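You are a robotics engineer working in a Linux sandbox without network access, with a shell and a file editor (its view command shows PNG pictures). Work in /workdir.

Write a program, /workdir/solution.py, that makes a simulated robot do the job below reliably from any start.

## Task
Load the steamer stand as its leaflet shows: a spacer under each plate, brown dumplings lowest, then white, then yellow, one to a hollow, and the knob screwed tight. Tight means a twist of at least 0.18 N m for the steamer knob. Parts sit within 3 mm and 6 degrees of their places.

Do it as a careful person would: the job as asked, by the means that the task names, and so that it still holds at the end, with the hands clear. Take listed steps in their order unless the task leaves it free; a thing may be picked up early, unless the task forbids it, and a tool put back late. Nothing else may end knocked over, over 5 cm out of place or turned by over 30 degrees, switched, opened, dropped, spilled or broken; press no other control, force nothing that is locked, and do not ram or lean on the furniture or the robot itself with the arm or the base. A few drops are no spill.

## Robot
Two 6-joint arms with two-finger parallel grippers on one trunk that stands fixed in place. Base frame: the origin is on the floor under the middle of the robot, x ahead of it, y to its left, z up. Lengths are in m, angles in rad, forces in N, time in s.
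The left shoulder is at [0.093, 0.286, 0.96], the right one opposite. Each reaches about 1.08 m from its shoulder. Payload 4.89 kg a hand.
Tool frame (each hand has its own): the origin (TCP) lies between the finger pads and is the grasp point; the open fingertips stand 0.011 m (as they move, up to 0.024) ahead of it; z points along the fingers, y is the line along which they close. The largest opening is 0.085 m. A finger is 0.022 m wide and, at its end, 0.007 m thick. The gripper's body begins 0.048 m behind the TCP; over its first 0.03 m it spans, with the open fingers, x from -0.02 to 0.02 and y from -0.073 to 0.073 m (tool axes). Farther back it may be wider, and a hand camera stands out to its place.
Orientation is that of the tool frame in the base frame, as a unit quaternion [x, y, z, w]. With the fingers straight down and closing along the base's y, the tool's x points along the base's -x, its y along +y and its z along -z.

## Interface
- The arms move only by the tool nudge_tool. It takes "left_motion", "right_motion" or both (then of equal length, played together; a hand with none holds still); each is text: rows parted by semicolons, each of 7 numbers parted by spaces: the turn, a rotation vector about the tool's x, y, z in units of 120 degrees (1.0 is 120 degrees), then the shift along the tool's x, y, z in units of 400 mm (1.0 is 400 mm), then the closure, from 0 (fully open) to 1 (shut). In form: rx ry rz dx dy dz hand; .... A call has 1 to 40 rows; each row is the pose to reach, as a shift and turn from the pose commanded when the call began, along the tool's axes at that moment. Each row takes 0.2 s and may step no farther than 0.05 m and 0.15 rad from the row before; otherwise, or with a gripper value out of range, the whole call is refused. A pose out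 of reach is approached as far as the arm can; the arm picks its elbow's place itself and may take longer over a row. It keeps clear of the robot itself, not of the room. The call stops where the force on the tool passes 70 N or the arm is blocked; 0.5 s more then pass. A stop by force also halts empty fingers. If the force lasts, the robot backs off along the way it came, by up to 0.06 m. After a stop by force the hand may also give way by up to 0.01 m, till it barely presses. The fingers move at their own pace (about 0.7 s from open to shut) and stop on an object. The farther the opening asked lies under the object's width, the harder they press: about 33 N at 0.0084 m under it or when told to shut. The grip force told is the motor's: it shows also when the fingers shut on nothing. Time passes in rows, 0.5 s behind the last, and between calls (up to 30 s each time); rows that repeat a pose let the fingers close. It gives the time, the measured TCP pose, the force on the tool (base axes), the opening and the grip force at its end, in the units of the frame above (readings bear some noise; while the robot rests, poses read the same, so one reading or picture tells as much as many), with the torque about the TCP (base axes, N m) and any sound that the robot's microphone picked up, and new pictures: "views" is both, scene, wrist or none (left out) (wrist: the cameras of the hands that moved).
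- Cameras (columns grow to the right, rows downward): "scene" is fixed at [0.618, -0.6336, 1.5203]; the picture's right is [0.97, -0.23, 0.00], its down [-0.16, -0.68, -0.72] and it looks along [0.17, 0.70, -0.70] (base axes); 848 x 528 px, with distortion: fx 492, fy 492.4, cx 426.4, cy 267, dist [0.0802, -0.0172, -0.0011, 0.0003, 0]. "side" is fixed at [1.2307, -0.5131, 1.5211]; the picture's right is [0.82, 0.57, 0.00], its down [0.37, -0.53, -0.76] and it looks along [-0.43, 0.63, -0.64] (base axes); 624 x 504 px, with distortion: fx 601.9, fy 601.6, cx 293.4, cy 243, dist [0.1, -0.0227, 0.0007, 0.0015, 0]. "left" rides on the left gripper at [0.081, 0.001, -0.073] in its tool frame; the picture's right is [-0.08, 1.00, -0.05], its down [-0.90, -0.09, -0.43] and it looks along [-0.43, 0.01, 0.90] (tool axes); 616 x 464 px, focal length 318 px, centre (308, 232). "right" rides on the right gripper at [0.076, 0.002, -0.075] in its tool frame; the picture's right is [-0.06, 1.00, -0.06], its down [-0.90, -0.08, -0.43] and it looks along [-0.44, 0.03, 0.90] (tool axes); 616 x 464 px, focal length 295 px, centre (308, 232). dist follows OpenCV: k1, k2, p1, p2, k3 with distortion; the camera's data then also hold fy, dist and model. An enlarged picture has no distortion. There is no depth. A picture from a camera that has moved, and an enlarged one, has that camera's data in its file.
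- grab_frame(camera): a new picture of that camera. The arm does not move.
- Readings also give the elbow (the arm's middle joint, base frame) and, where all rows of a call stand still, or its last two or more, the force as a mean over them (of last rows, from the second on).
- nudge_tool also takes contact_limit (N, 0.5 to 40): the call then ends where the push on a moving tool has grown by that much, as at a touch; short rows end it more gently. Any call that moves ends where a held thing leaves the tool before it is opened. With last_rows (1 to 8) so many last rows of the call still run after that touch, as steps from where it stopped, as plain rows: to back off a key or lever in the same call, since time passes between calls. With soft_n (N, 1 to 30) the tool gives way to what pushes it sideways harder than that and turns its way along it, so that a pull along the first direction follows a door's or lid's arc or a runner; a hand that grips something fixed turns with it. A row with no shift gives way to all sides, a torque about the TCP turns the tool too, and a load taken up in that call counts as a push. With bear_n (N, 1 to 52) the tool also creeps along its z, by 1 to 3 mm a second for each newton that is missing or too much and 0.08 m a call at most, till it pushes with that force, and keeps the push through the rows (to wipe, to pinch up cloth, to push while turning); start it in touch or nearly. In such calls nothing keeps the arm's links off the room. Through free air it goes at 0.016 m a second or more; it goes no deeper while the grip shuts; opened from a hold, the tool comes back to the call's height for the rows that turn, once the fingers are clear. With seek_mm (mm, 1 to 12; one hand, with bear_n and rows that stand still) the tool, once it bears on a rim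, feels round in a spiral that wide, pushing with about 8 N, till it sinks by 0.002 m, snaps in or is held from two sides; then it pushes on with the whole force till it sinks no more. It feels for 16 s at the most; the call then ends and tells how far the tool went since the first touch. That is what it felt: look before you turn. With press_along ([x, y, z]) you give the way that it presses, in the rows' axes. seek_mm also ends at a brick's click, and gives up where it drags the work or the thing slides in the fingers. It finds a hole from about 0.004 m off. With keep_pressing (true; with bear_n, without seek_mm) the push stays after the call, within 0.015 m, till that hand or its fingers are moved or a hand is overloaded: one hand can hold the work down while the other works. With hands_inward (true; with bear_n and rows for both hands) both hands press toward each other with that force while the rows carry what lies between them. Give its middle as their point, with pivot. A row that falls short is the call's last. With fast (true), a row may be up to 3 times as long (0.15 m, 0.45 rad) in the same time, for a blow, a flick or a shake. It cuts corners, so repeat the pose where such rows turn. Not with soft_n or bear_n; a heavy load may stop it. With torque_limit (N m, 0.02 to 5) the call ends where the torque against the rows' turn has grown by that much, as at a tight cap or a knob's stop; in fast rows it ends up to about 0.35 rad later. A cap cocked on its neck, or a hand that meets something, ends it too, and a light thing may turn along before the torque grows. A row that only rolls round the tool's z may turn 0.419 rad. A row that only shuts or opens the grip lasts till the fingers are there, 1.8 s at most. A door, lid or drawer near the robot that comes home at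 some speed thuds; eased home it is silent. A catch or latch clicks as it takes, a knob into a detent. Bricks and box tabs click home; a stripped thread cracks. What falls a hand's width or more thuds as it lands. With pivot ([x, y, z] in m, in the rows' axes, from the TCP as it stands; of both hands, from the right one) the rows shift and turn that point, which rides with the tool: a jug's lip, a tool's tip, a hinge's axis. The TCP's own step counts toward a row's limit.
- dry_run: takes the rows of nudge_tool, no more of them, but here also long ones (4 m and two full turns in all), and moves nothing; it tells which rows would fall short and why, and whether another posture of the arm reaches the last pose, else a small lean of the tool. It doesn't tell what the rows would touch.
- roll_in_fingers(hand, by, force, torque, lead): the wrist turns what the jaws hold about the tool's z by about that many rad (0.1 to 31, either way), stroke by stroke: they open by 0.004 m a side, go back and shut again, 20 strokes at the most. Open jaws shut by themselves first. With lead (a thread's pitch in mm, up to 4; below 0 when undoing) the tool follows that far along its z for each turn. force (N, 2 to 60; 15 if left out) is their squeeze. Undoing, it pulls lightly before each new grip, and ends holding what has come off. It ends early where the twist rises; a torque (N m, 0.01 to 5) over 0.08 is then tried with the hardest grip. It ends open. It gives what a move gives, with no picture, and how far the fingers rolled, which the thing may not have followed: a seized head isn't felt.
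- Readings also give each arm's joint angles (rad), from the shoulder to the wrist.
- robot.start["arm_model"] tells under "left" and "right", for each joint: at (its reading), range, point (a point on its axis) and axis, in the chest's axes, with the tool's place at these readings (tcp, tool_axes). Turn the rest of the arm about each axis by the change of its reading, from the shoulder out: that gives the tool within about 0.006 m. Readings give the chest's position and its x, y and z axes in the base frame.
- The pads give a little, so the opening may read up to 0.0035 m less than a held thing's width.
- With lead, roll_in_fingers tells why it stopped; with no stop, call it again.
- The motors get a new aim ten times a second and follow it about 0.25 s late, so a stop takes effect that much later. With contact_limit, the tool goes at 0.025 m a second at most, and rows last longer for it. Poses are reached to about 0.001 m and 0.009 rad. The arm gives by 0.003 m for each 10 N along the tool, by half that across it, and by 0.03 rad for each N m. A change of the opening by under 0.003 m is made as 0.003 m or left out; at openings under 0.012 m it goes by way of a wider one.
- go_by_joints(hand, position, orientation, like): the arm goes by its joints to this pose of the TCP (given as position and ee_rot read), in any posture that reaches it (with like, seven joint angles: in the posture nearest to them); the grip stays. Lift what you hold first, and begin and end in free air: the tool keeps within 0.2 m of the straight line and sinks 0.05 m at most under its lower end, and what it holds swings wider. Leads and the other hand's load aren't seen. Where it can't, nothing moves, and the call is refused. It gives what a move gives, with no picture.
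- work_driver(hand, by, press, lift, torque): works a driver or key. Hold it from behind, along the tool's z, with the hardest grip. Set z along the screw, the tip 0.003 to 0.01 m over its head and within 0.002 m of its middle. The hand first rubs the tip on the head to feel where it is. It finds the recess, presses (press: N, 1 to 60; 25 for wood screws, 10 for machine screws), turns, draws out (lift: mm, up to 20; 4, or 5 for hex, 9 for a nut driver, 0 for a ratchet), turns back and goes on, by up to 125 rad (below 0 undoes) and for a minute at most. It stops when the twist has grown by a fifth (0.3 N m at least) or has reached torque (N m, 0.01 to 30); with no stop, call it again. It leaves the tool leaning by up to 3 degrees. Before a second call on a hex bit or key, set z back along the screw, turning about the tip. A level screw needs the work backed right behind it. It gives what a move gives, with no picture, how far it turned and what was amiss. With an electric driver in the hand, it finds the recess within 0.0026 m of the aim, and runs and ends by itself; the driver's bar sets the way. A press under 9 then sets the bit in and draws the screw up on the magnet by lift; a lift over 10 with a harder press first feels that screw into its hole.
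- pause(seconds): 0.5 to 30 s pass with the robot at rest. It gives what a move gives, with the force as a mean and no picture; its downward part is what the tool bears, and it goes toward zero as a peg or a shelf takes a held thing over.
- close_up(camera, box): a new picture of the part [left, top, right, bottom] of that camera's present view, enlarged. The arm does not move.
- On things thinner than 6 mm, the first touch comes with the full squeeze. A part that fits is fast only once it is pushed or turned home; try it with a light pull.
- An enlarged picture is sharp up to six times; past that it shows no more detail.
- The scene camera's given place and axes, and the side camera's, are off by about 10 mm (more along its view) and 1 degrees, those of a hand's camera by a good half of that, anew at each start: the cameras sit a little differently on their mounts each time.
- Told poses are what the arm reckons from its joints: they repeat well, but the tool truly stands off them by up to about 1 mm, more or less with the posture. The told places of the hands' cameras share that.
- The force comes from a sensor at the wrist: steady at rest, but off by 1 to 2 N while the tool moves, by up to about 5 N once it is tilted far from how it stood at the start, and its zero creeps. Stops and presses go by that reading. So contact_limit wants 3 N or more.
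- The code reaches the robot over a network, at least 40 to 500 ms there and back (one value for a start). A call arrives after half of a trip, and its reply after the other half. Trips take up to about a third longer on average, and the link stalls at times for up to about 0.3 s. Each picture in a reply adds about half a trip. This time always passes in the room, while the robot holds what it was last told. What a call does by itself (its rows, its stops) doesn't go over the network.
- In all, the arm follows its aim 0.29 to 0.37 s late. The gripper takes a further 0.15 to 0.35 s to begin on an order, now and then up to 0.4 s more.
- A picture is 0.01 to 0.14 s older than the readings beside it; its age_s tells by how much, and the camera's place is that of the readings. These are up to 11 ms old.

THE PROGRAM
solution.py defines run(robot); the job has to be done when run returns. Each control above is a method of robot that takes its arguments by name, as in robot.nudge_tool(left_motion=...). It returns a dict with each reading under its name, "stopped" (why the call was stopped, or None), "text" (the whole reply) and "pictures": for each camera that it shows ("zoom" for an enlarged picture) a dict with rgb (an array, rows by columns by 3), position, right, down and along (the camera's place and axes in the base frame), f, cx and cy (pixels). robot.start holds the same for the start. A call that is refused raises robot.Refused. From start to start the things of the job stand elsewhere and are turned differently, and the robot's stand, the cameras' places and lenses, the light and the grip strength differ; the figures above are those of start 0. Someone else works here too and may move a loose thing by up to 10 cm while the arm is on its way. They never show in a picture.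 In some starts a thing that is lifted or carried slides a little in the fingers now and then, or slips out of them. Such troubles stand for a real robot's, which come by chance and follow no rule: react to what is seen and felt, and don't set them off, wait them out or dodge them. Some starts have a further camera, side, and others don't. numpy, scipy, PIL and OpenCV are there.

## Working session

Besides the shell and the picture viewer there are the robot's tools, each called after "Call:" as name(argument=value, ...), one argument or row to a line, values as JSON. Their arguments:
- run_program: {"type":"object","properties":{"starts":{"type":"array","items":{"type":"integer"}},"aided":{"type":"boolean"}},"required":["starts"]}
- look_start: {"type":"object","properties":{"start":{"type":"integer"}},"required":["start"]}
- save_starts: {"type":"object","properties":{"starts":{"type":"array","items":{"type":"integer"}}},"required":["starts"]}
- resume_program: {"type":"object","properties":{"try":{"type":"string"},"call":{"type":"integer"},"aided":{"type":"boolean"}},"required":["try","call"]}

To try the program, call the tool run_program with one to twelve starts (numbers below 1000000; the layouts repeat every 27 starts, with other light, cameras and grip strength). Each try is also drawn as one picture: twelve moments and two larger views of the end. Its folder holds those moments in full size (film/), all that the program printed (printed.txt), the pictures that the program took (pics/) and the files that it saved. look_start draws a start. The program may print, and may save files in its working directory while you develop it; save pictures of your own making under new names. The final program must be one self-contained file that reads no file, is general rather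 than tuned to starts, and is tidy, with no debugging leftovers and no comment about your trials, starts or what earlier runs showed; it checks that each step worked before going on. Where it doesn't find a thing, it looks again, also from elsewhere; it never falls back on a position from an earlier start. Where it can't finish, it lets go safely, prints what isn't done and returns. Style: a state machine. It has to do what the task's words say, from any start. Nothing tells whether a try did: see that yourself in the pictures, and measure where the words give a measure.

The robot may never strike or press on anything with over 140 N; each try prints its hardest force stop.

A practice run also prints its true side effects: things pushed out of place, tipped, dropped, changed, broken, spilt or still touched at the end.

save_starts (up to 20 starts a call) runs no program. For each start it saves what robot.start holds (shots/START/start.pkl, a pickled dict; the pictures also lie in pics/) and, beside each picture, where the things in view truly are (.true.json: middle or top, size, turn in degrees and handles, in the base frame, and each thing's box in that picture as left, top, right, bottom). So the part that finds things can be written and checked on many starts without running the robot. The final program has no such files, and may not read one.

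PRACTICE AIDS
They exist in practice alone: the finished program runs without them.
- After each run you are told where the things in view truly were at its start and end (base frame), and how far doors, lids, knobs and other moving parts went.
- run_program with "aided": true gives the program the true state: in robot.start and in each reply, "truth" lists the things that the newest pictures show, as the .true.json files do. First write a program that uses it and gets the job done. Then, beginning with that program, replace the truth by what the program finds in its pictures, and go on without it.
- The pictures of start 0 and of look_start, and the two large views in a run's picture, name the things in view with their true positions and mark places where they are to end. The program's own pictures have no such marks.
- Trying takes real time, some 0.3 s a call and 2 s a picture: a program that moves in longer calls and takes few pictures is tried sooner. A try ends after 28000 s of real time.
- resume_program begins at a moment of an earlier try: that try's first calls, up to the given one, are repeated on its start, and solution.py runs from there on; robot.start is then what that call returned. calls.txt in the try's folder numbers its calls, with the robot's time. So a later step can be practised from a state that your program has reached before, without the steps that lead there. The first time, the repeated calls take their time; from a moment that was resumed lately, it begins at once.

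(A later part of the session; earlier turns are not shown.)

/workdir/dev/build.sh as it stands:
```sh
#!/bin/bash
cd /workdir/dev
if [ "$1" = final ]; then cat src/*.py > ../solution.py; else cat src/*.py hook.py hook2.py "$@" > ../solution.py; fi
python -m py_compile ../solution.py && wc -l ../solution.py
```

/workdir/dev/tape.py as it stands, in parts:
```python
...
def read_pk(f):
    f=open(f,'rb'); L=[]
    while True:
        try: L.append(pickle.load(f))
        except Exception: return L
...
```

```bash
cd /workdir/dev; cat tape.py; cat t55.py; cat lg.py; cat hook.py | head -80; ls /workdir/runs/052_start86
```

```text
from common import *
import types,sys
def load_src(parts=None):
    m=types.ModuleType('sol'); sys.modules['sol']=m
    for f in sorted(glob.glob('/workdir/dev/src/*.py')):
        exec(compile(open(f).read(),f,'exec'),m.__dict__)
    return m
def read_tape(d):
    T=[];f=open(d+'/tape.pkl','rb')
    while True:
        try: T.append(pickle.load(f))
        except Exception: break
    files=sorted((x for x in glob.glob(d+'/pics/*.png') if not os.path.basename(x).startswith('000_')),key=lambda x:int(os.path.basename(x).split('_')[0]))
    k=0
    for n,name,kw,rep in T:
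        for c,p in (rep.get('pictures') or {}).items():
            if name=='start': p['file']=f'{d}/pics/000_{c}.png'
            else:
                while k<len(files) and not files[k].endswith(f'_{c}.png'): k+=1
                p['file']=files[k] if k<len(files) else None;k+=1
    return T
def withrgb(p): return dict(p,rgb=cv2.imread(p['file'])[...,::-1])
def offline(S,d):
    """body + list of (n, Picture maker)"""
    T=read_tape(d); st=dict(T[0][3]); st['pictures']={c:withrgb(p) for c,p in st['pictures'].items()}
    body=S.Body(types.SimpleNamespace(start=st)); P={}; rd=st
    for n,name,kw,rep in T[1:]:
        if 'left_position' in rep: rd=rep
        if rep.get('pictures') and 'camera' in kw:
            def mk(rd=rd,kw=kw,rep=rep):
                body.readings=rd; p=S.Picture(getattr(body,kw['camera']),withrgb(list(rep['pictures'].values())[0])); p.truth=rep.get('truth'); return p
            P[n]=mk
    return body,P,T
def calibrated(S,d):
    body,P,T=offline(S,d); pics=[P[n]() for n in sorted(P)[:16]]; c=f'/workdir/dev/cache/{os.path.basename(d)}.pkl'
    if not os.path.exists(c):
        z=np.mean([S.table_height_by_parallax(pics[k],pics[k+2],0.77) for k in(0,1)]); z,e=S.calibrate(body.arms,pics,z)
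        pickle.dump((z,[(a.mount_error,a.joint_errors,a.mount) for a in body.arms]),open(c,'wb'))
    z,A=pickle.load(open(c,'rb'))
    for a,v in zip(body.arms,A): a.mount_error,a.joint_errors,a.mount=v
    for p in pics: p.correct()
    return body,pics,z,P,T
NAMES={'steamer stand':'STAND','spacer tube':'SPACER','steamer plate':'PLATE','jaggery dumpling':'BROWN','rice dumpling':'WHITE','saffron dumpling':'YELLOW','steamer knob':'KNOB'}
def true_things(S,tr,k=None):
    k=k or [t for t in tr if t['name']=='steamer stand'][0]['size'][2]/0.1907
    return [S.Thing(getattr(S,NAMES[t['name']]),S.Pose([*t['centre'][:2],t['foot_top_z'][0]],S.turn(S.UP*t['yaw']*S.DEG)),k) for t in tr if t['name'] in NAMES]
def overlay(S,p,things,others=(),crop=None,size=300,text=None):
    im=np.ascontiguousarray(p.rgb[...,::-1]); o=np.zeros(2); k=1
    if crop:
        c=p.project(things[0].middle); r=max(things[0].extent*p.pixels_per_metre(things[0].middle)*crop,4); k=size/(2*r); o=c-r
        im=cv2.warpAffine(im,np.array([[k,0,-k*o[0]],[0,k,-k*o[1]]]),(size,size),flags=cv2.INTER_CUBIC)
    im=gam(im,0.8)
    for t in things:
        P,N=t.outline(p); v=S.visible(P,p,list(things)+list(others))
        for u in (p.project(P[v])-o)*k: cv2.circle(im,tuple(int(x) for x in np.round(u*16)),20,(255,255,0),-1,cv2.LINE_AA,4)
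    if text: cv2.putText(im,text,(4,24 if not crop else 16),0,0.8 if not crop else 0.5,(0,255,255),2 if not crop else 1)
    return im
def read_pk(f):
    f=open(f,'rb'); L=[]
    while True:
        try: L.append(pickle.load(f))
        except Exception: return L
class Run:
    def __init__(s,S,d):
        s.S=S; s.d=d=glob.glob('/workdir/runs/'+d)[0] if not d.startswith('/') else d; s.body,s.P,s.T=offline(S,d); s.SH={x.name:x for x in (S.STAND,S.SPACER,S.PLATE,S.KNOB,*S.DUMPLINGS)}
        s.b=b=pickle.load(open(sorted(glob.glob(d+'/bench*.pkl'))[0],'rb'))
        for a,v in zip(s.body.arms,b['arms']): a.mount_error,a.joint_errors,a.mount,a.table_colour=S.Pose(*v[:2]),v[2],S.Pose(*v[3:5]),v[5]
        s.fits={f['k']:f for f in read_pk(d+'/fits.pkl')}; s.name=d.split('start')[-1]
    def things(s,L): return [s.S.Thing(s.SH[n],s.S.Pose(a,x),k) for n,a,x,k in L]
    def pics(s,L): return [s.P[n]() for n in L]
    def bench(s,i=0):
        S=s.S; b=pickle.load(open(sorted(glob.glob(s.d+'/bench*.pkl'))[i],'rb')); B=S.Bench(b['table']); B.scale,B.relief,B.room,B.grid=b['scale'],np.float64(b['relief']),np.float64(b['room']),S.Grid(0.0015)
        L=s.things(b['things']); B.stack,B.loose=L[:b['n']],L[b['n']:]; return B
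    def true(s,f,t):
        c=[x for x in (f['truth'] or []) if getattr(s.S,NAMES.get(x['name'],'UP')) is t.shape]
        x=min(c,key=lambda x:np.linalg.norm(x['centre']-t.middle),default=None)
        return x if x and np.linalg.norm(x['centre']-t.middle)<0.03 else None
def groups(T):
    """n of last frame -> list of n, for runs of grab_frame of one camera"""
    G={}; cur=[]; cam=None
    for n,name,kw,rep in T[1:]:
        c=kw.get('camera') if name=='grab_frame' else None
        if cur and c!=cam: G[cur[-1]]=cur; cur=[]
        if c: cur.append(n)
        cam=c
    if cur: G[cur[-1]]=cur
    return G
def _pics(s,L):
    G=s.__dict__.setdefault('G',groups(s.T)); out=[]
    for n in L:
        p=s.P[n]()
        if len(G.get(n,()))>1: p.rgb=np.mean([s.P[m]().rgb for m in G[n]],0).round().astype(np.uint8)
        if n not in G: p.cast=p.arm.close_up_cast
        out.append(p)
    return out
Run.pics=_pics
def _overview(s,i=0):
    G=groups(s.T); N=int(sorted(glob.glob(s.d+'/bench*.pkl'))[i][-8:-4]); ns=[n for n in G if n<=N]
    ns=[n for n in ns if n>4 or s.T[1][1]!='grab_frame'][:22] if i==0 else ns[-20:]
    return s.S.Overview(s.pics(ns),s.b['table'])
Run.overview=_overview
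def _tones(s):
    S=s.S; O=s.overview(0); D=O.rough_dumplings(s.b['scale'])
    for a in s.body.arms:
        a.tones=O.tones_seen(a,D)
        n,kw=[(n,kw) for n,name,kw,rep in s.T if name=='close_up' and kw['camera']==a.name][0]; l,t,r,b=kw['box']
        plain=s.pics([n-1])[0].rgb[t:b,l:r]; e=cv2.resize(s.P[n]().rgb,plain.shape[1::-1],interpolation=cv2.INTER_AREA)
        a.close_up_cast=np.mean(S.log_colours(e)-S.log_colours(plain),(0,1))
    return O
Run.tones=_tones
from tape import *
for d in sorted(glob.glob('/workdir/runs/'+sys.argv[1])):
    if not os.path.exists(d+'/fits.pkl'): continue
    F=read_pk(d+'/fits.pkl')
    for f in F[::-1]:
        P=sorted([t for t in f['truth'] or [] if t['name']=='steamer plate'],key=lambda t:t['centre'][2])
        if len(P)==3: break
    else: continue
    if P[2]['centre'][2]-P[0]['centre'][2]<0.09 or np.linalg.norm(np.subtract(P[2]['centre'],P[0]['centre'])[:2])>0.01: continue
    y=np.array([t['yaw'] for t in P]); print(os.path.basename(d),(np.diff(y)+45)%90-45,end='; ')
import sys,glob,re
d=glob.glob('/workdir/runs/'+sys.argv[1])[0]; a,b=int(sys.argv[2]),int(sys.argv[3]); pat=sys.argv[4] if len(sys.argv)>4 else ''; n=0
for l in open(d+'/log.txt'):
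    m=re.match(r'([A-Z_]+)  #(\d+)',l)
    if m: n=int(m[2])
    if a<=n<=b and (m or re.search(pat,l)): print(re.sub(' +',' ',l.rstrip())[:190])

# ======================= dev hook
import pickle as _pk, time as _time, sys as _sys
np.set_printoptions(precision=4, suppress=True, linewidth=200)
_LOG=open('log.txt','w')
def log(*a):
    print(*a,file=_LOG); _LOG.flush()
class Tap:
    """records every call and reply"""
    def __init__(s,r):
        s._r=r; s.start=r.start; s.Refused=r.Refused; s._f=open('tape.pkl','wb'); s.n=0; s.truth=r.start.get('truth'); s._dump('start',{},r.start)
    def _dump(s,name,kw,rep):
        rep=dict(rep)
        if rep.get('pictures'): rep['pictures']={k:{a:b for a,b in p.items() if a!='rgb'} for k,p in rep['pictures'].items()}
        _pk.dump((s.n,name,kw,rep),s._f); s._f.flush()
    def __getattr__(s,name):
        def f(**kw):
            rep=getattr(s._r,name)(**kw); s.n+=1; s._dump(name,kw,rep)
            if rep.get('truth'): s.truth=rep['truth']
            extra=[x[:150] for x in rep['text'].split('\n') if not x.startswith(('left_','right_','time_s','chest','left joints','right joints','taken')) and 'times; it has' not in x]
            if extra: log('   #%d %s t=%s:'%(s.n,name,rep.get('time_s')),' | '.join(x.split('; the commanded')[0] for x in extra))
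            return rep
        return f
bench0041.pkl
bench0118.pkl
bench0383.pkl
bench0695.pkl
bench0839.pkl
bench1087.pkl
calls.txt
f001_calibrate_stand.jpg
f002_calibrate_stand.jpg
f003_calibrate_stand.jpg
f004_calibrate_plate.jpg
f005_calibrate_plate.jpg
f006_calibrate_plate.jpg
f007_calibrate_brown.jpg
f008_calibrate_brown.jpg
f009_calibrate_brown.jpg
f010_calibrate_brown.jpg
f011_calibrate_white.jpg
f012_calibrate_white.jpg
f013_calibrate_white.jpg
f014_calibrate_white.jpg
f015_calibrate_yello.jpg
f016_calibrate_yello.jpg
f017_calibrate_yello.jpg
f018_calibrate_yello.jpg
f019_calibrate_space.jpg
f020_calibrate_space.jpg
f021_calibrate_space.jpg
f022_calibrate_knob.jpg
f023_approach_stand.jpg
f024_grasp_stand.jpg
f025_grasp_stand.jpg
f026_grasp_stand.jpg
f027_lift_stand.jpg
f028_lift_stand.jpg
f029_carry_stand.jpg
f030_carry_stand.jpg
f031_inspect_stand.jpg
f032_approach_space.jpg
f033_grasp_space.jpg
f034_grasp_space.jpg
f035_grasp_space.jpg
f036_lift_space.jpg
f037_lift_space.jpg
f038_lift_space.jpg
f039_lift_space.jpg
f040_survey_stand.jpg
f041_survey_stand.jpg
f042_survey_stand.jpg
f043_survey_space.jpg
f044_survey_space.jpg
f045_survey_plate.jpg
f046_survey_plate.jpg
f047_survey_plate.jpg
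f048_survey_brown.jpg
f049_survey_brown.jpg
f050_survey_brown.jpg
f051_survey_brown.jpg
f052_survey_white.jpg
f053_survey_white.jpg
f054_survey_white.jpg
f055_survey_white.jpg
f056_survey_yello.jpg
f057_survey_yello.jpg
f058_survey_yello.jpg
f059_survey_yello.jpg
f060_survey_space.jpg
f061_survey_space.jpg
f062_survey_space.jpg
f063_survey_space.jpg
f064_survey_space.jpg
f065_survey_space.jpg
f066_survey_space.jpg
f067_survey_space.jpg
f068_survey_space.jpg
f069_survey_knob.jpg
f070_survey_space.jpg
f071_survey_space.jpg
f072_survey_space.jpg
f073_survey_space.jpg
f074_survey_space.jpg
f075_survey_space.jpg
f076_survey_space.jpg
f077_survey_space.jpg
f078_survey_space.jpg
f079_survey_space.jpg
f080_survey_space.jpg
f081_survey_space.jpg
f082_survey_space.jpg
f083_survey_space.jpg
f084_survey_space.jpg
f085_survey_space.jpg
f086_survey_space.jpg
f087_survey_space.jpg
f088_survey_space.jpg
f089_survey_space.jpg
f090_survey_space.jpg
f091_survey_space.jpg
f092_survey_space.jpg
f093_survey_space.jpg
f094_survey_space.jpg
f095_survey_space.jpg
f096_survey_space.jpg
f097_survey_space.jpg
f098_survey_space.jpg
f099_survey_space.jpg
f1000_grasp_knob.jpg
f1001_grasp_knob.jpg
f1002_grasp_knob.jpg
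f1003_lift_knob.jpg
f1004_lift_knob.jpg
f1005_carry_knob.jpg
f1006_carry_knob.jpg
f1007_examine_knob.jpg
f1008_examine_knob.jpg
f1009_examine_knob.jpg
f100_survey_space.jpg
f1010_examine_knob.jpg
f1011_examine_knob.jpg
f1012_examine_knob.jpg
f1013_examine_knob.jpg
f1014_examine_knob.jpg
f1015_examine_knob.jpg
f1016_examine_knob.jpg
f1017_examine_knob.jpg
f1018_examine_knob.jpg
f1019_examine_knob.jpg
f101_survey_space.jpg
f1020_examine_knob.jpg
f1021_examine_knob.jpg
f1022_examine_knob.jpg
f1023_examine_knob.jpg
f1024_approach_knob.jpg
f1025_grasp_knob.jpg
f1026_grasp_knob.jpg
f1027_grasp_knob.jpg
f1028_lift_knob.jpg
f1029_lift_knob.jpg
f102_survey_space.jpg
f1030_carry_knob.jpg
f1031_carry_knob.jpg
f1032_carry_stand.jpg
f1033_screw_knob.jpg
f1034_inspect_stand.jpg
f1035_inspect_knob.jpg
f103_survey_space.jpg
f104_survey_space.jpg
f105_survey_space.jpg
f106_survey_space.jpg
f107_survey_space.jpg
f108_survey_space.jpg
f109_survey_space.jpg
f110_examine_space.jpg
f111_examine_space.jpg
f112_examine_space.jpg
f113_examine_space.jpg
f114_examine_space.jpg
f115_examine_space.jpg
f116_examine_space.jpg
f117_examine_space.jpg
f118_examine_space.jpg
f119_examine_space.jpg
f120_examine_space.jpg
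f121_examine_space.jpg
f122_examine_space.jpg
f123_examine_space.jpg
f124_examine_space.jpg
f125_examine_space.jpg
f126_examine_space.jpg
f127_examine_space.jpg
f128_examine_space.jpg
f129_examine_space.jpg
f130_examine_space.jpg
f131_examine_space.jpg
f132_examine_space.jpg
f133_examine_space.jpg
f134_examine_space.jpg
f135_examine_space.jpg
f136_examine_space.jpg
f137_examine_space.jpg
f138_examine_space.jpg
f139_examine_space.jpg
f140_examine_space.jpg
f141_examine_space.jpg
f142_examine_space.jpg
f143_examine_space.jpg
f144_examine_space.jpg
f145_examine_space.jpg
f146_approach_space.jpg
f147_grasp_space.jpg
f148_grasp_space.jpg
f149_grasp_space.jpg
f150_lift_space.jpg
f151_lift_space.jpg
f152_carry_space.jpg
f153_carry_space.jpg
f154_carry_stand.jpg
f155_inspect_stand.jpg
f156_inspect_space.jpg
f157_inspect_plate.jpg
f158_approach_plate.jpg
f159_grasp_plate.jpg
f160_grasp_plate.jpg
f161_grasp_plate.jpg
f162_lift_plate.jpg
f163_lift_plate.jpg
f164_carry_plate.jpg
f165_carry_plate.jpg
f166_carry_stand.jpg
f167_inspect_stand.jpg
f168_inspect_plate.jpg
f169_inspect_brown.jpg
f170_inspect_brown.jpg
f171_inspect_brown.jpg
f172_inspect_brown.jpg
f173_approach_brown.jpg
f174_grasp_brown.jpg
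f175_grasp_brown.jpg
f176_grasp_brown.jpg
f177_lift_brown.jpg
f178_lift_brown.jpg
f179_carry_brown.jpg
f180_carry_brown.jpg
f181_carry_stand.jpg
f182_inspect_brown.jpg
f183_inspect_brown.jpg
f184_inspect_brown.jpg
f185_inspect_brown.jpg
f186_inspect_brown.jpg
f187_inspect_brown.jpg
f188_approach_brown.jpg
f189_grasp_brown.jpg
f190_grasp_brown.jpg
f191_grasp_brown.jpg
f192_lift_brown.jpg
f193_lift_brown.jpg
f194_carry_brown.jpg
f195_carry_brown.jpg
f196_carry_stand.jpg
f197_inspect_brown.jpg
f198_inspect_brown.jpg
f199_inspect_brown.jpg
f200_inspect_brown.jpg
f201_approach_brown.jpg
f202_grasp_brown.jpg
f203_grasp_brown.jpg
f204_grasp_brown.jpg
f205_lift_brown.jpg
f206_lift_brown.jpg
f207_carry_brown.jpg
f208_carry_brown.jpg
f209_carry_stand.jpg
f210_inspect_brown.jpg
f211_inspect_brown.jpg
f212_inspect_brown.jpg
f213_approach_brown.jpg
f214_grasp_brown.jpg
f215_grasp_brown.jpg
f216_grasp_brown.jpg
f217_lift_brown.jpg
f218_lift_brown.jpg
f219_carry_brown.jpg
f220_carry_brown.jpg
f221_carry_stand.jpg
f222_inspect_brown.jpg
f223_inspect_space.jpg
f224_approach_space.jpg
f225_grasp_space.jpg
f226_grasp_space.jpg
f227_grasp_space.jpg
f228_lift_space.jpg
f229_lift_space.jpg
f230_lift_space.jpg
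f231_lift_space.jpg
f232_survey_stand.jpg
f233_survey_stand.jpg
f234_survey_stand.jpg
f235_survey_space.jpg
f236_survey_brown.jpg
f237_survey_brown.jpg
f238_survey_brown.jpg
f239_survey_brown.jpg
f240_survey_space.jpg
f241_survey_plate.jpg
f242_survey_plate.jpg
f243_survey_white.jpg
f244_survey_white.jpg
f245_survey_white.jpg
f246_survey_white.jpg
f247_survey_yello.jpg
f248_survey_yello.jpg
f249_survey_yello.jpg
f250_survey_yello.jpg
f251_survey_space.jpg
f252_survey_space.jpg
f253_survey_space.jpg
f254_survey_space.jpg
f255_survey_space.jpg
f256_survey_space.jpg
f257_survey_space.jpg
f258_survey_space.jpg
f259_survey_knob.jpg
f260_survey_space.jpg
f261_survey_space.jpg
f262_survey_space.jpg
f263_survey_space.jpg
f264_survey_space.jpg
f265_survey_space.jpg
f266_survey_space.jpg
f267_survey_space.jpg
f268_survey_space.jpg
f269_survey_space.jpg
f270_survey_space.jpg
< truncated lines 463-493 >
...space.jpg
f302_examine_space.jpg
f303_examine_space.jpg
f304_examine_space.jpg
f305_examine_space.jpg
f306_examine_space.jpg
f307_examine_space.jpg
f308_examine_space.jpg
f309_examine_space.jpg
f310_examine_space.jpg
f311_examine_space.jpg
f312_examine_space.jpg
f313_examine_space.jpg
f314_examine_space.jpg
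f315_examine_space.jpg
f316_examine_space.jpg
f317_examine_space.jpg
f318_examine_space.jpg
f319_examine_space.jpg
f320_examine_space.jpg
f321_examine_space.jpg
f322_examine_space.jpg
f323_examine_space.jpg
f324_examine_space.jpg
f325_examine_space.jpg
f326_examine_space.jpg
f327_examine_space.jpg
f328_examine_space.jpg
f329_examine_space.jpg
f330_examine_space.jpg
f331_examine_space.jpg
f332_examine_space.jpg
f333_examine_space.jpg
f334_examine_space.jpg
f335_examine_space.jpg
f336_examine_space.jpg
f337_examine_space.jpg
f338_examine_space.jpg
f339_examine_space.jpg
f340_examine_space.jpg
f341_examine_space.jpg
f342_examine_space.jpg
f343_examine_space.jpg
f344_examine_space.jpg
f345_examine_space.jpg
f346_examine_space.jpg
f347_examine_space.jpg
f348_examine_space.jpg
f349_peer_space.jpg
f350_peer_space.jpg
f351_peer_space.jpg
f352_peer_space.jpg
f353_peer_space.jpg
f354_peer_space.jpg
f355_peer_space.jpg
f356_peer_space.jpg
f357_peer_space.jpg
f358_peer_space.jpg
f359_peer_space.jpg
f360_peer_space.jpg
f361_peer_space.jpg
f362_peer_space.jpg
f363_peer_space.jpg
f364_peer_space.jpg
f365_peer_space.jpg
f366_peer_space.jpg
f367_peer_space.jpg
f368_peer_space.jpg
f369_peer_space.jpg
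f370_peer_space.jpg
f371_peer_space.jpg
f372_peer_space.jpg
f373_peer_space.jpg
f374_peer_space.jpg
f375_peer_space.jpg
f376_peer_space.jpg
f377_peer_space.jpg
f378_peer_space.jpg
f379_peer_space.jpg
f380_peer_space.jpg
f381_peer_space.jpg
f382_peer_space.jpg
f383_peer_space.jpg
f384_peer_space.jpg
f385_peer_space.jpg
f386_peer_space.jpg
f387_peer_space.jpg
f388_peer_space.jpg
f389_peer_space.jpg
f390_peer_space.jpg
f391_peer_space.jpg
f392_peer_space.jpg
f393_peer_space.jpg
f394_peer_space.jpg
f395_peer_space.jpg
f396_peer_space.jpg
f397_peer_space.jpg
f398_peer_space.jpg
f399_peer_space.jpg
f400_peer_space.jpg
f401_peer_space.jpg
f402_peer_space.jpg
f403_peer_space.jpg
f404_peer_space.jpg
f405_peer_space.jpg
f406_peer_space.jpg
f407_peer_space.jpg
f408_peer_space.jpg
f409_peer_space.jpg
f410_peer_space.jpg
f411_peer_space.jpg
f412_peer_space.jpg
f413_peer_space.jpg
f414_peer_space.jpg
f415_peer_space.jpg
f416_peer_space.jpg
f417_peer_space.jpg
f418_peer_space.jpg
f419_peer_space.jpg
f420_peer_space.jpg
f421_peer_space.jpg
f422_peer_space.jpg
f423_peer_space.jpg
f424_peer_space.jpg
f425_peer_space.jpg
f426_peer_space.jpg
f427_peer_space.jpg
f428_peer_space.jpg
f429_peer_space.jpg
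f430_peer_space.jpg
f431_peer_space.jpg
f432_peer_space.jpg
f433_peer_space.jpg
f434_peer_space.jpg
f435_peer_space.jpg
f436_peer_space.jpg
f437_peer_space.jpg
f438_peer_space.jpg
f439_peer_space.jpg
f440_peer_space.jpg
f441_peer_space.jpg
f442_peer_space.jpg
f443_peer_space.jpg
f444_peer_space.jpg
f445_peer_space.jpg
f446_peer_space.jpg
f447_peer_space.jpg
f448_peer_space.jpg
f449_peer_space.jpg
f450_peer_space.jpg
f451_peer_space.jpg
f452_peer_space.jpg
f453_peer_space.jpg
f454_peer_space.jpg
f455_peer_space.jpg
f456_peer_space.jpg
f457_peer_space.jpg
f458_peer_space.jpg
f459_peer_space.jpg
f460_peer_space.jpg
f461_peer_space.jpg
f462_peer_space.jpg
f463_peer_space.jpg
f464_peer_space.jpg
f465_peer_space.jpg
f466_peer_space.jpg
f467_peer_space.jpg
f468_peer_space.jpg
f469_peer_space.jpg
f470_peer_space.jpg
f471_peer_space.jpg
f472_peer_space.jpg
f473_peer_space.jpg
f474_peer_space.jpg
f475_peer_space.jpg
f476_peer_space.jpg
f477_peer_space.jpg
f478_peer_space.jpg
f479_peer_space.jpg
f480_peer_space.jpg
f481_peer_space.jpg
f482_peer_space.jpg
f483_peer_space.jpg
f484_peer_space.jpg
f485_peer_space.jpg
f486_peer_space.jpg
f487_peer_space.jpg
f488_peer_space.jpg
f489_peer_space.jpg
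f490_peer_space.jpg
f491_peer_space.jpg
f492_peer_space.jpg
f493_peer_space.jpg
f494_peer_space.jpg
f495_peer_space.jpg
f496_peer_space.jpg
f497_peer_space.jpg
f498_peer_space.jpg
f499_peer_space.jpg
f500_peer_space.jpg
f501_peer_space.jpg
f502_peer_space.jpg
f503_peer_space.jpg
f504_peer_space.jpg
f505_peer_space.jpg
f506_peer_space.jpg
f507_peer_space.jpg
f508_peer_space.jpg
f509_peer_space.jpg
f510_peer_space.jpg
f511_peer_space.jpg
f512_peer_space.jpg
f513_peer_space.jpg
f514_peer_space.jpg
f515_peer_space.jpg
f516_peer_space.jpg
f517_peer_space.jpg
f518_peer_space.jpg
f519_peer_space.jpg
f520_peer_space.jpg
f521_peer_space.jpg
f522_peer_space.jpg
f523_peer_space.jpg
f524_peer_space.jpg
f525_peer_space.jpg
f526_peer_space.jpg
f527_peer_space.jpg
f528_peer_space.jpg
f529_peer_space.jpg
f530_peer_space.jpg
f531_peer_space.jpg
f532_peer_space.jpg
f533_peer_space.jpg
f534_peer_space.jpg
f535_peer_space.jpg
f536_peer_space.jpg
f537_peer_space.jpg
f538_peer_space.jpg
f539_peer_space.jpg
f540_peer_space.jpg
f541_peer_space.jpg
f542_peer_space.jpg
f543_peer_space.jpg
f544_peer_space.jpg
f545_peer_space.jpg
f546_peer_space.jpg
f547_peer_space.jpg
f548_peer_space.jpg
f549_peer_space.jpg
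f550_peer_space.jpg
f551_peer_space.jpg
f552_peer_space.jpg
f553_peer_space.jpg
f554_peer_space.jpg
f555_peer_space.jpg
f556_peer_space.jpg
f557_peer_space.jpg
f558_peer_space.jpg
f559_approach_space.jpg
f560_grasp_space.jpg
f561_grasp_space.jpg
f562_grasp_space.jpg
f563_lift_space.jpg
f564_lift_space.jpg
f565_carry_space.jpg
f566_carry_space.jpg
f567_examine_space.jpg
f568_examine_space.jpg
f569_examine_space.jpg
f570_examine_space.jpg
f571_examine_space.jpg
f572_examine_space.jpg
f573_examine_space.jpg
f574_examine_space.jpg
f575_examine_space.jpg
f576_examine_space.jpg
f577_examine_space.jpg
f578_examine_space.jpg
f579_approach_space.jpg
f580_grasp_space.jpg
f581_grasp_space.jpg
f582_grasp_space.jpg
f583_lift_space.jpg
f584_lift_space.jpg
f585_carry_space.jpg
f586_carry_space.jpg
f587_carry_stand.jpg
f588_inspect_stand.jpg
f589_inspect_space.jpg
f590_inspect_plate.jpg
f591_approach_plate.jpg
f592_grasp_plate.jpg
f593_grasp_plate.jpg
f594_grasp_plate.jpg
f595_lift_plate.jpg
f596_lift_plate.jpg
f597_carry_plate.jpg
f598_carry_plate.jpg
f599_carry_stand.jpg
f600_align_plate.jpg
f601_align_plate.jpg
f602_align_plate.jpg
f603_inspect_stand.jpg
f604_inspect_plate.jpg
f605_inspect_white.jpg
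f606_inspect_white.jpg
f607_inspect_white.jpg
f608_inspect_white.jpg
f609_approach_white.jpg
f610_grasp_white.jpg
f611_grasp_white.jpg
f612_grasp_white.jpg
f613_lift_white.jpg
f614_lift_white.jpg
f615_carry_white.jpg
f616_carry_white.jpg
f617_carry_stand.jpg
f618_inspect_white.jpg
f619_inspect_white.jpg
f620_inspect_white.jpg
f621_inspect_white.jpg
f622_approach_white.jpg
f623_grasp_white.jpg
f624_grasp_white.jpg
f625_grasp_white.jpg
f626_lift_white.jpg
f627_lift_white.jpg
f628_carry_white.jpg
f629_carry_white.jpg
f630_carry_stand.jpg
f631_inspect_white.jpg
f632_inspect_white.jpg
f633_inspect_white.jpg
f634_inspect_white.jpg
f635_approach_white.jpg
f636_grasp_white.jpg
f637_grasp_white.jpg
f638_grasp_white.jpg
f639_lift_white.jpg
f640_lift_white.jpg
f641_carry_white.jpg
f642_carry_white.jpg
f643_carry_stand.jpg
f644_inspect_white.jpg
f645_inspect_white.jpg
f646_inspect_white.jpg
f647_approach_white.jpg
f648_grasp_white.jpg
f649_grasp_white.jpg
f650_grasp_white.jpg
f651_lift_white.jpg
f652_lift_white.jpg
f653_carry_white.jpg
f654_carry_white.jpg
f655_carry_stand.jpg
f656_inspect_white.jpg
f657_inspect_space.jpg
f658_survey_stand.jpg
f659_survey_stand.jpg
f660_survey_stand.jpg
f661_survey_space.jpg
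f662_survey_white.jpg
f663_survey_white.jpg
f664_survey_white.jpg
f665_survey_white.jpg
f666_survey_space.jpg
f667_survey_plate.jpg
f668_survey_yello.jpg
f669_survey_yello.jpg
f670_survey_yello.jpg
f671_survey_yello.jpg
f672_survey_space.jpg
f673_survey_space.jpg
f674_survey_space.jpg
f675_survey_space.jpg
f676_survey_space.jpg
f677_survey_space.jpg
f678_survey_space.jpg
f679_survey_knob.jpg
f680_survey_space.jpg
f681_survey_space.jpg
f682_survey_space.jpg
f683_survey_space.jpg
f684_survey_space.jpg
f685_survey_space.jpg
f686_survey_space.jpg
f687_survey_space.jpg
f688_survey_space.jpg
f689_survey_space.jpg
f690_survey_space.jpg
f691_survey_space.jpg
f692_survey_space.jpg
f693_survey_space.jpg
f694_survey_space.jpg
f695_survey_space.jpg
f696_survey_space.jpg
f697_survey_space.jpg
f698_survey_space.jpg
f699_survey_space.jpg
f700_survey_space.jpg
f701_survey_space.jpg
f702_survey_space.jpg
f703_survey_space.jpg
f704_survey_space.jpg
f705_survey_space.jpg
f706_survey_space.jpg
f707_survey_space.jpg
f708_survey_space.jpg
f709_survey_space.jpg
f710_survey_space.jpg
f711_survey_space.jpg
f712_survey_space.jpg
f713_survey_space.jpg
f714_survey_space.jpg
f715_survey_space.jpg
f716_survey_space.jpg
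f717_survey_space.jpg
f718_survey_space.jpg
f719_survey_space.jpg
f720_examine_space.jpg
f721_examine_space.jpg
f722_examine_space.jpg
f723_examine_space.jpg
f724_examine_space.jpg
f725_examine_space.jpg
f726_examine_space.jpg
f727_examine_space.jpg
f728_examine_space.jpg
f729_examine_space.jpg
f730_examine_space.jpg
f731_examine_space.jpg
f732_examine_space.jpg
f733_examine_space.jpg
f734_examine_space.jpg
f735_examine_space.jpg
f736_examine_space.jpg
f737_examine_space.jpg
f738_examine_space.jpg
f739_examine_space.jpg
f740_examine_space.jpg
f741_examine_space.jpg
f742_examine_space.jpg
f743_examine_space.jpg
f744_examine_space.jpg
f745_examine_space.jpg
f746_examine_space.jpg
f747_examine_space.jpg
f748_examine_space.jpg
f749_examine_space.jpg
f750_examine_space.jpg
f751_examine_space.jpg
f752_examine_space.jpg
f753_examine_space.jpg
f754_examine_space.jpg
f755_examine_space.jpg
f756_examine_space.jpg
f757_approach_space.jpg
f758_grasp_space.jpg
f759_grasp_space.jpg
f760_grasp_space.jpg
f761_lift_space.jpg
f762_lift_space.jpg
f763_carry_space.jpg
f764_carry_space.jpg
f765_examine_space.jpg
f766_examine_space.jpg
f767_examine_space.jpg
f768_examine_space.jpg
f769_examine_space.jpg
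f770_examine_space.jpg
f771_examine_space.jpg
f772_examine_space.jpg
f773_examine_space.jpg
f774_examine_space.jpg
f775_examine_space.jpg
f776_examine_space.jpg
f777_approach_space.jpg
f778_grasp_space.jpg
f779_grasp_space.jpg
f780_grasp_space.jpg
f781_lift_space.jpg
f782_lift_space.jpg
f783_carry_space.jpg
f784_carry_space.jpg
f785_examine_space.jpg
f786_examine_space.jpg
f787_examine_space.jpg
f788_examine_space.jpg
f789_examine_space.jpg
f790_examine_space.jpg
f791_examine_space.jpg
f792_examine_space.jpg
f793_examine_space.jpg
f794_examine_space.jpg
f795_examine_space.jpg
f796_examine_space.jpg
f797_approach_space.jpg
f798_grasp_space.jpg
f799_grasp_space.jpg
f800_grasp_space.jpg
f801_lift_space.jpg
f802_lift_space.jpg
f803_lift_space.jpg
f804_lift_space.jpg
f805_survey_stand.jpg
f806_survey_stand.jpg
f807_survey_stand.jpg
f808_survey_space.jpg
f809_survey_white.jpg
f810_survey_white.jpg
f811_survey_white.jpg
f812_survey_white.jpg
f813_survey_space.jpg
f814_survey_plate.jpg
f815_survey_yello.jpg
f816_survey_yello.jpg
f817_survey_yello.jpg
f818_survey_yello.jpg
f819_survey_space.jpg
f820_survey_knob.jpg
f821_examine_space.jpg
f822_examine_space.jpg
f823_examine_space.jpg
f824_examine_space.jpg
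f825_examine_space.jpg
f826_examine_space.jpg
f827_examine_space.jpg
f828_examine_space.jpg
f829_examine_space.jpg
f830_examine_space.jpg
f831_examine_space.jpg
f832_examine_space.jpg
f833_approach_space.jpg
f834_grasp_space.jpg
f835_grasp_space.jpg
f836_grasp_space.jpg
f837_lift_space.jpg
f838_lift_space.jpg
f839_carry_space.jpg
f840_carry_space.jpg
f841_carry_stand.jpg
f842_inspect_stand.jpg
f843_inspect_space.jpg
f844_inspect_plate.jpg
f845_approach_plate.jpg
f846_grasp_plate.jpg
f847_grasp_plate.jpg
f848_grasp_plate.jpg
f849_lift_plate.jpg
f850_lift_plate.jpg
f851_carry_plate.jpg
f852_carry_plate.jpg
f853_carry_stand.jpg
f854_align_plate.jpg
f855_inspect_stand.jpg
f856_inspect_plate.jpg
f857_inspect_yello.jpg
f858_inspect_yello.jpg
f859_inspect_yello.jpg
f860_inspect_yello.jpg
f861_approach_yello.jpg
f862_grasp_yello.jpg
f863_grasp_yello.jpg
f864_grasp_yello.jpg
f865_lift_yello.jpg
f866_lift_yello.jpg
f867_carry_yello.jpg
f868_carry_yello.jpg
f869_carry_stand.jpg
f870_inspect_yello.jpg
f871_inspect_yello.jpg
f872_inspect_yello.jpg
f873_inspect_yello.jpg
f874_approach_yello.jpg
f875_grasp_yello.jpg
f876_grasp_yello.jpg
f877_grasp_yello.jpg
f878_lift_yello.jpg
f879_lift_yello.jpg
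f880_carry_yello.jpg
f881_carry_yello.jpg
f882_carry_stand.jpg
f883_inspect_yello.jpg
f884_inspect_yello.jpg
f885_inspect_yello.jpg
f886_inspect_yello.jpg
f887_approach_yello.jpg
f888_grasp_yello.jpg
f889_grasp_yello.jpg
f890_grasp_yello.jpg
f891_lift_yello.jpg
f892_lift_yello.jpg
f893_carry_yello.jpg
f894_carry_yello.jpg
f895_carry_stand.jpg
f896_inspect_yello.jpg
f897_inspect_yello.jpg
f898_inspect_yello.jpg
f899_approach_yello.jpg
f900_grasp_yello.jpg
f901_grasp_yello.jpg
f902_grasp_yello.jpg
f903_lift_yello.jpg
f904_lift_yello.jpg
f905_carry_yello.jpg
f906_carry_yello.jpg
f907_carry_stand.jpg
f908_inspect_yello.jpg
f909_approach_knob.jpg
f910_grasp_knob.jpg
f911_grasp_knob.jpg
f912_grasp_knob.jpg
f913_lift_knob.jpg
f914_lift_knob.jpg
f915_lift_knob.jpg
f916_lift_knob.jpg
f917_survey_stand.jpg
f918_survey_stand.jpg
f919_survey_stand.jpg
f920_survey_yello.jpg
f921_survey_yello.jpg
f922_survey_yello.jpg
f923_survey_yello.jpg
f924_survey_knob.jpg
f925_survey_knob.jpg
f926_survey_knob.jpg
f927_survey_knob.jpg
f928_survey_knob.jpg
f929_survey_knob.jpg
f930_survey_knob.jpg
f931_survey_knob.jpg
f932_survey_knob.jpg
f933_survey_knob.jpg
f934_survey_knob.jpg
f935_survey_knob.jpg
f936_survey_knob.jpg
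f937_survey_knob.jpg
f938_survey_knob.jpg
f939_survey_knob.jpg
f940_survey_knob.jpg
f941_survey_knob.jpg
f942_survey_knob.jpg
f943_survey_knob.jpg
f944_survey_knob.jpg
f945_survey_knob.jpg
f946_survey_knob.jpg
f947_survey_knob.jpg
f948_survey_knob.jpg
f949_survey_knob.jpg
f950_survey_knob.jpg
f951_survey_knob.jpg
f952_survey_knob.jpg
f953_survey_knob.jpg
f954_survey_knob.jpg
f955_survey_knob.jpg
f956_survey_knob.jpg
f957_survey_knob.jpg
f958_survey_knob.jpg
f959_survey_knob.jpg
f960_survey_knob.jpg
f961_survey_knob.jpg
f962_survey_knob.jpg
f963_survey_knob.jpg
f964_survey_knob.jpg
f965_survey_knob.jpg
f966_survey_knob.jpg
f967_survey_knob.jpg
f968_survey_knob.jpg
f969_survey_knob.jpg
f970_survey_knob.jpg
f971_survey_knob.jpg
f972_survey_knob.jpg
f973_survey_knob.jpg
f974_survey_knob.jpg
f975_survey_knob.jpg
f976_survey_knob.jpg
f977_survey_knob.jpg
f978_survey_knob.jpg
f979_survey_knob.jpg
f980_survey_knob.jpg
f981_survey_knob.jpg
f982_examine_knob.jpg
f983_examine_knob.jpg
f984_examine_knob.jpg
f985_examine_knob.jpg
f986_examine_knob.jpg
f987_examine_knob.jpg
f988_examine_knob.jpg
f989_examine_knob.jpg
f990_examine_knob.jpg
f991_examine_knob.jpg
f992_examine_knob.jpg
f993_examine_knob.jpg
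f994_examine_knob.jpg
f995_examine_knob.jpg
f996_examine_knob.jpg
f997_examine_knob.jpg
f998_examine_knob.jpg
f999_approach_knob.jpg
film
film.png
fits.pkl
log.txt
pics
printed.txt
solution.py
tape.pkl
```

```bash
cd /workdir/dev; cat > t69.py <<'EOF'
from tape import *
d=glob.glob('/workdir/runs/'+sys.argv[1])[0]; F=read_pk(d+'/fits.pkl'); last=None
print(F[0].keys())
for f in F:
    if f['k']<int(sys.argv[2]): continue
    P=sorted([t for t in f['truth'] or [] if t['name'] in('steamer plate',)],key=lambda t:t['centre'][2])
    S=[t for t in f['truth'] or [] if t['name']=='steamer stand']
    y=np.round([t['yaw'] for t in P+S],0)
    if last is None or len(y)!=len(last) or np.abs(y-last).max()>=2:
        print(f['k'],f.get('state'),y,[np.round(t['centre'][:2],3) for t in S]); last=y
EOF
python3 t69.py 052_start86 845 | head -40
```

```text
dict_keys(['k', 'state', 'things', 'others', 'rows', 'pics', 'out', 'q', 'truth'])
845 approach [ -83.  -75.  -75. -118.] [array([0.665, 0.119])]
849 lift [ -90.  -75.  -75. -118.] [array([0.665, 0.119])]
851 carry [ -75.  -75.  -75. -118.] [array([0.665, 0.119])]
915 lift [ -74.  -73.  -64. -116.] [array([0.659, 0.118])]
1034 inspect [-126. -126. -116. -169.] [array([0.658, 0.118])]
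```

```bash
cd /workdir/dev; ./build.sh final; cp -r src src_bak8; cp ../solution.py final_v3.py; wc -l ../solution.py; awk 'length>120' ../solution.py | wc -l; grep -n -i -E "hook|pickle|open\(|truth|debug|TODO" ../solution.py | head; python3 -m pyflakes ../solution.py 2>&1 | head; df -h /workdir | tail -1
```

```text
2195 ../solution.py
2195 ../solution.py
0
python3.13: No module named pyflakes
/dev/vda        252G   20G   62G  24% /
```

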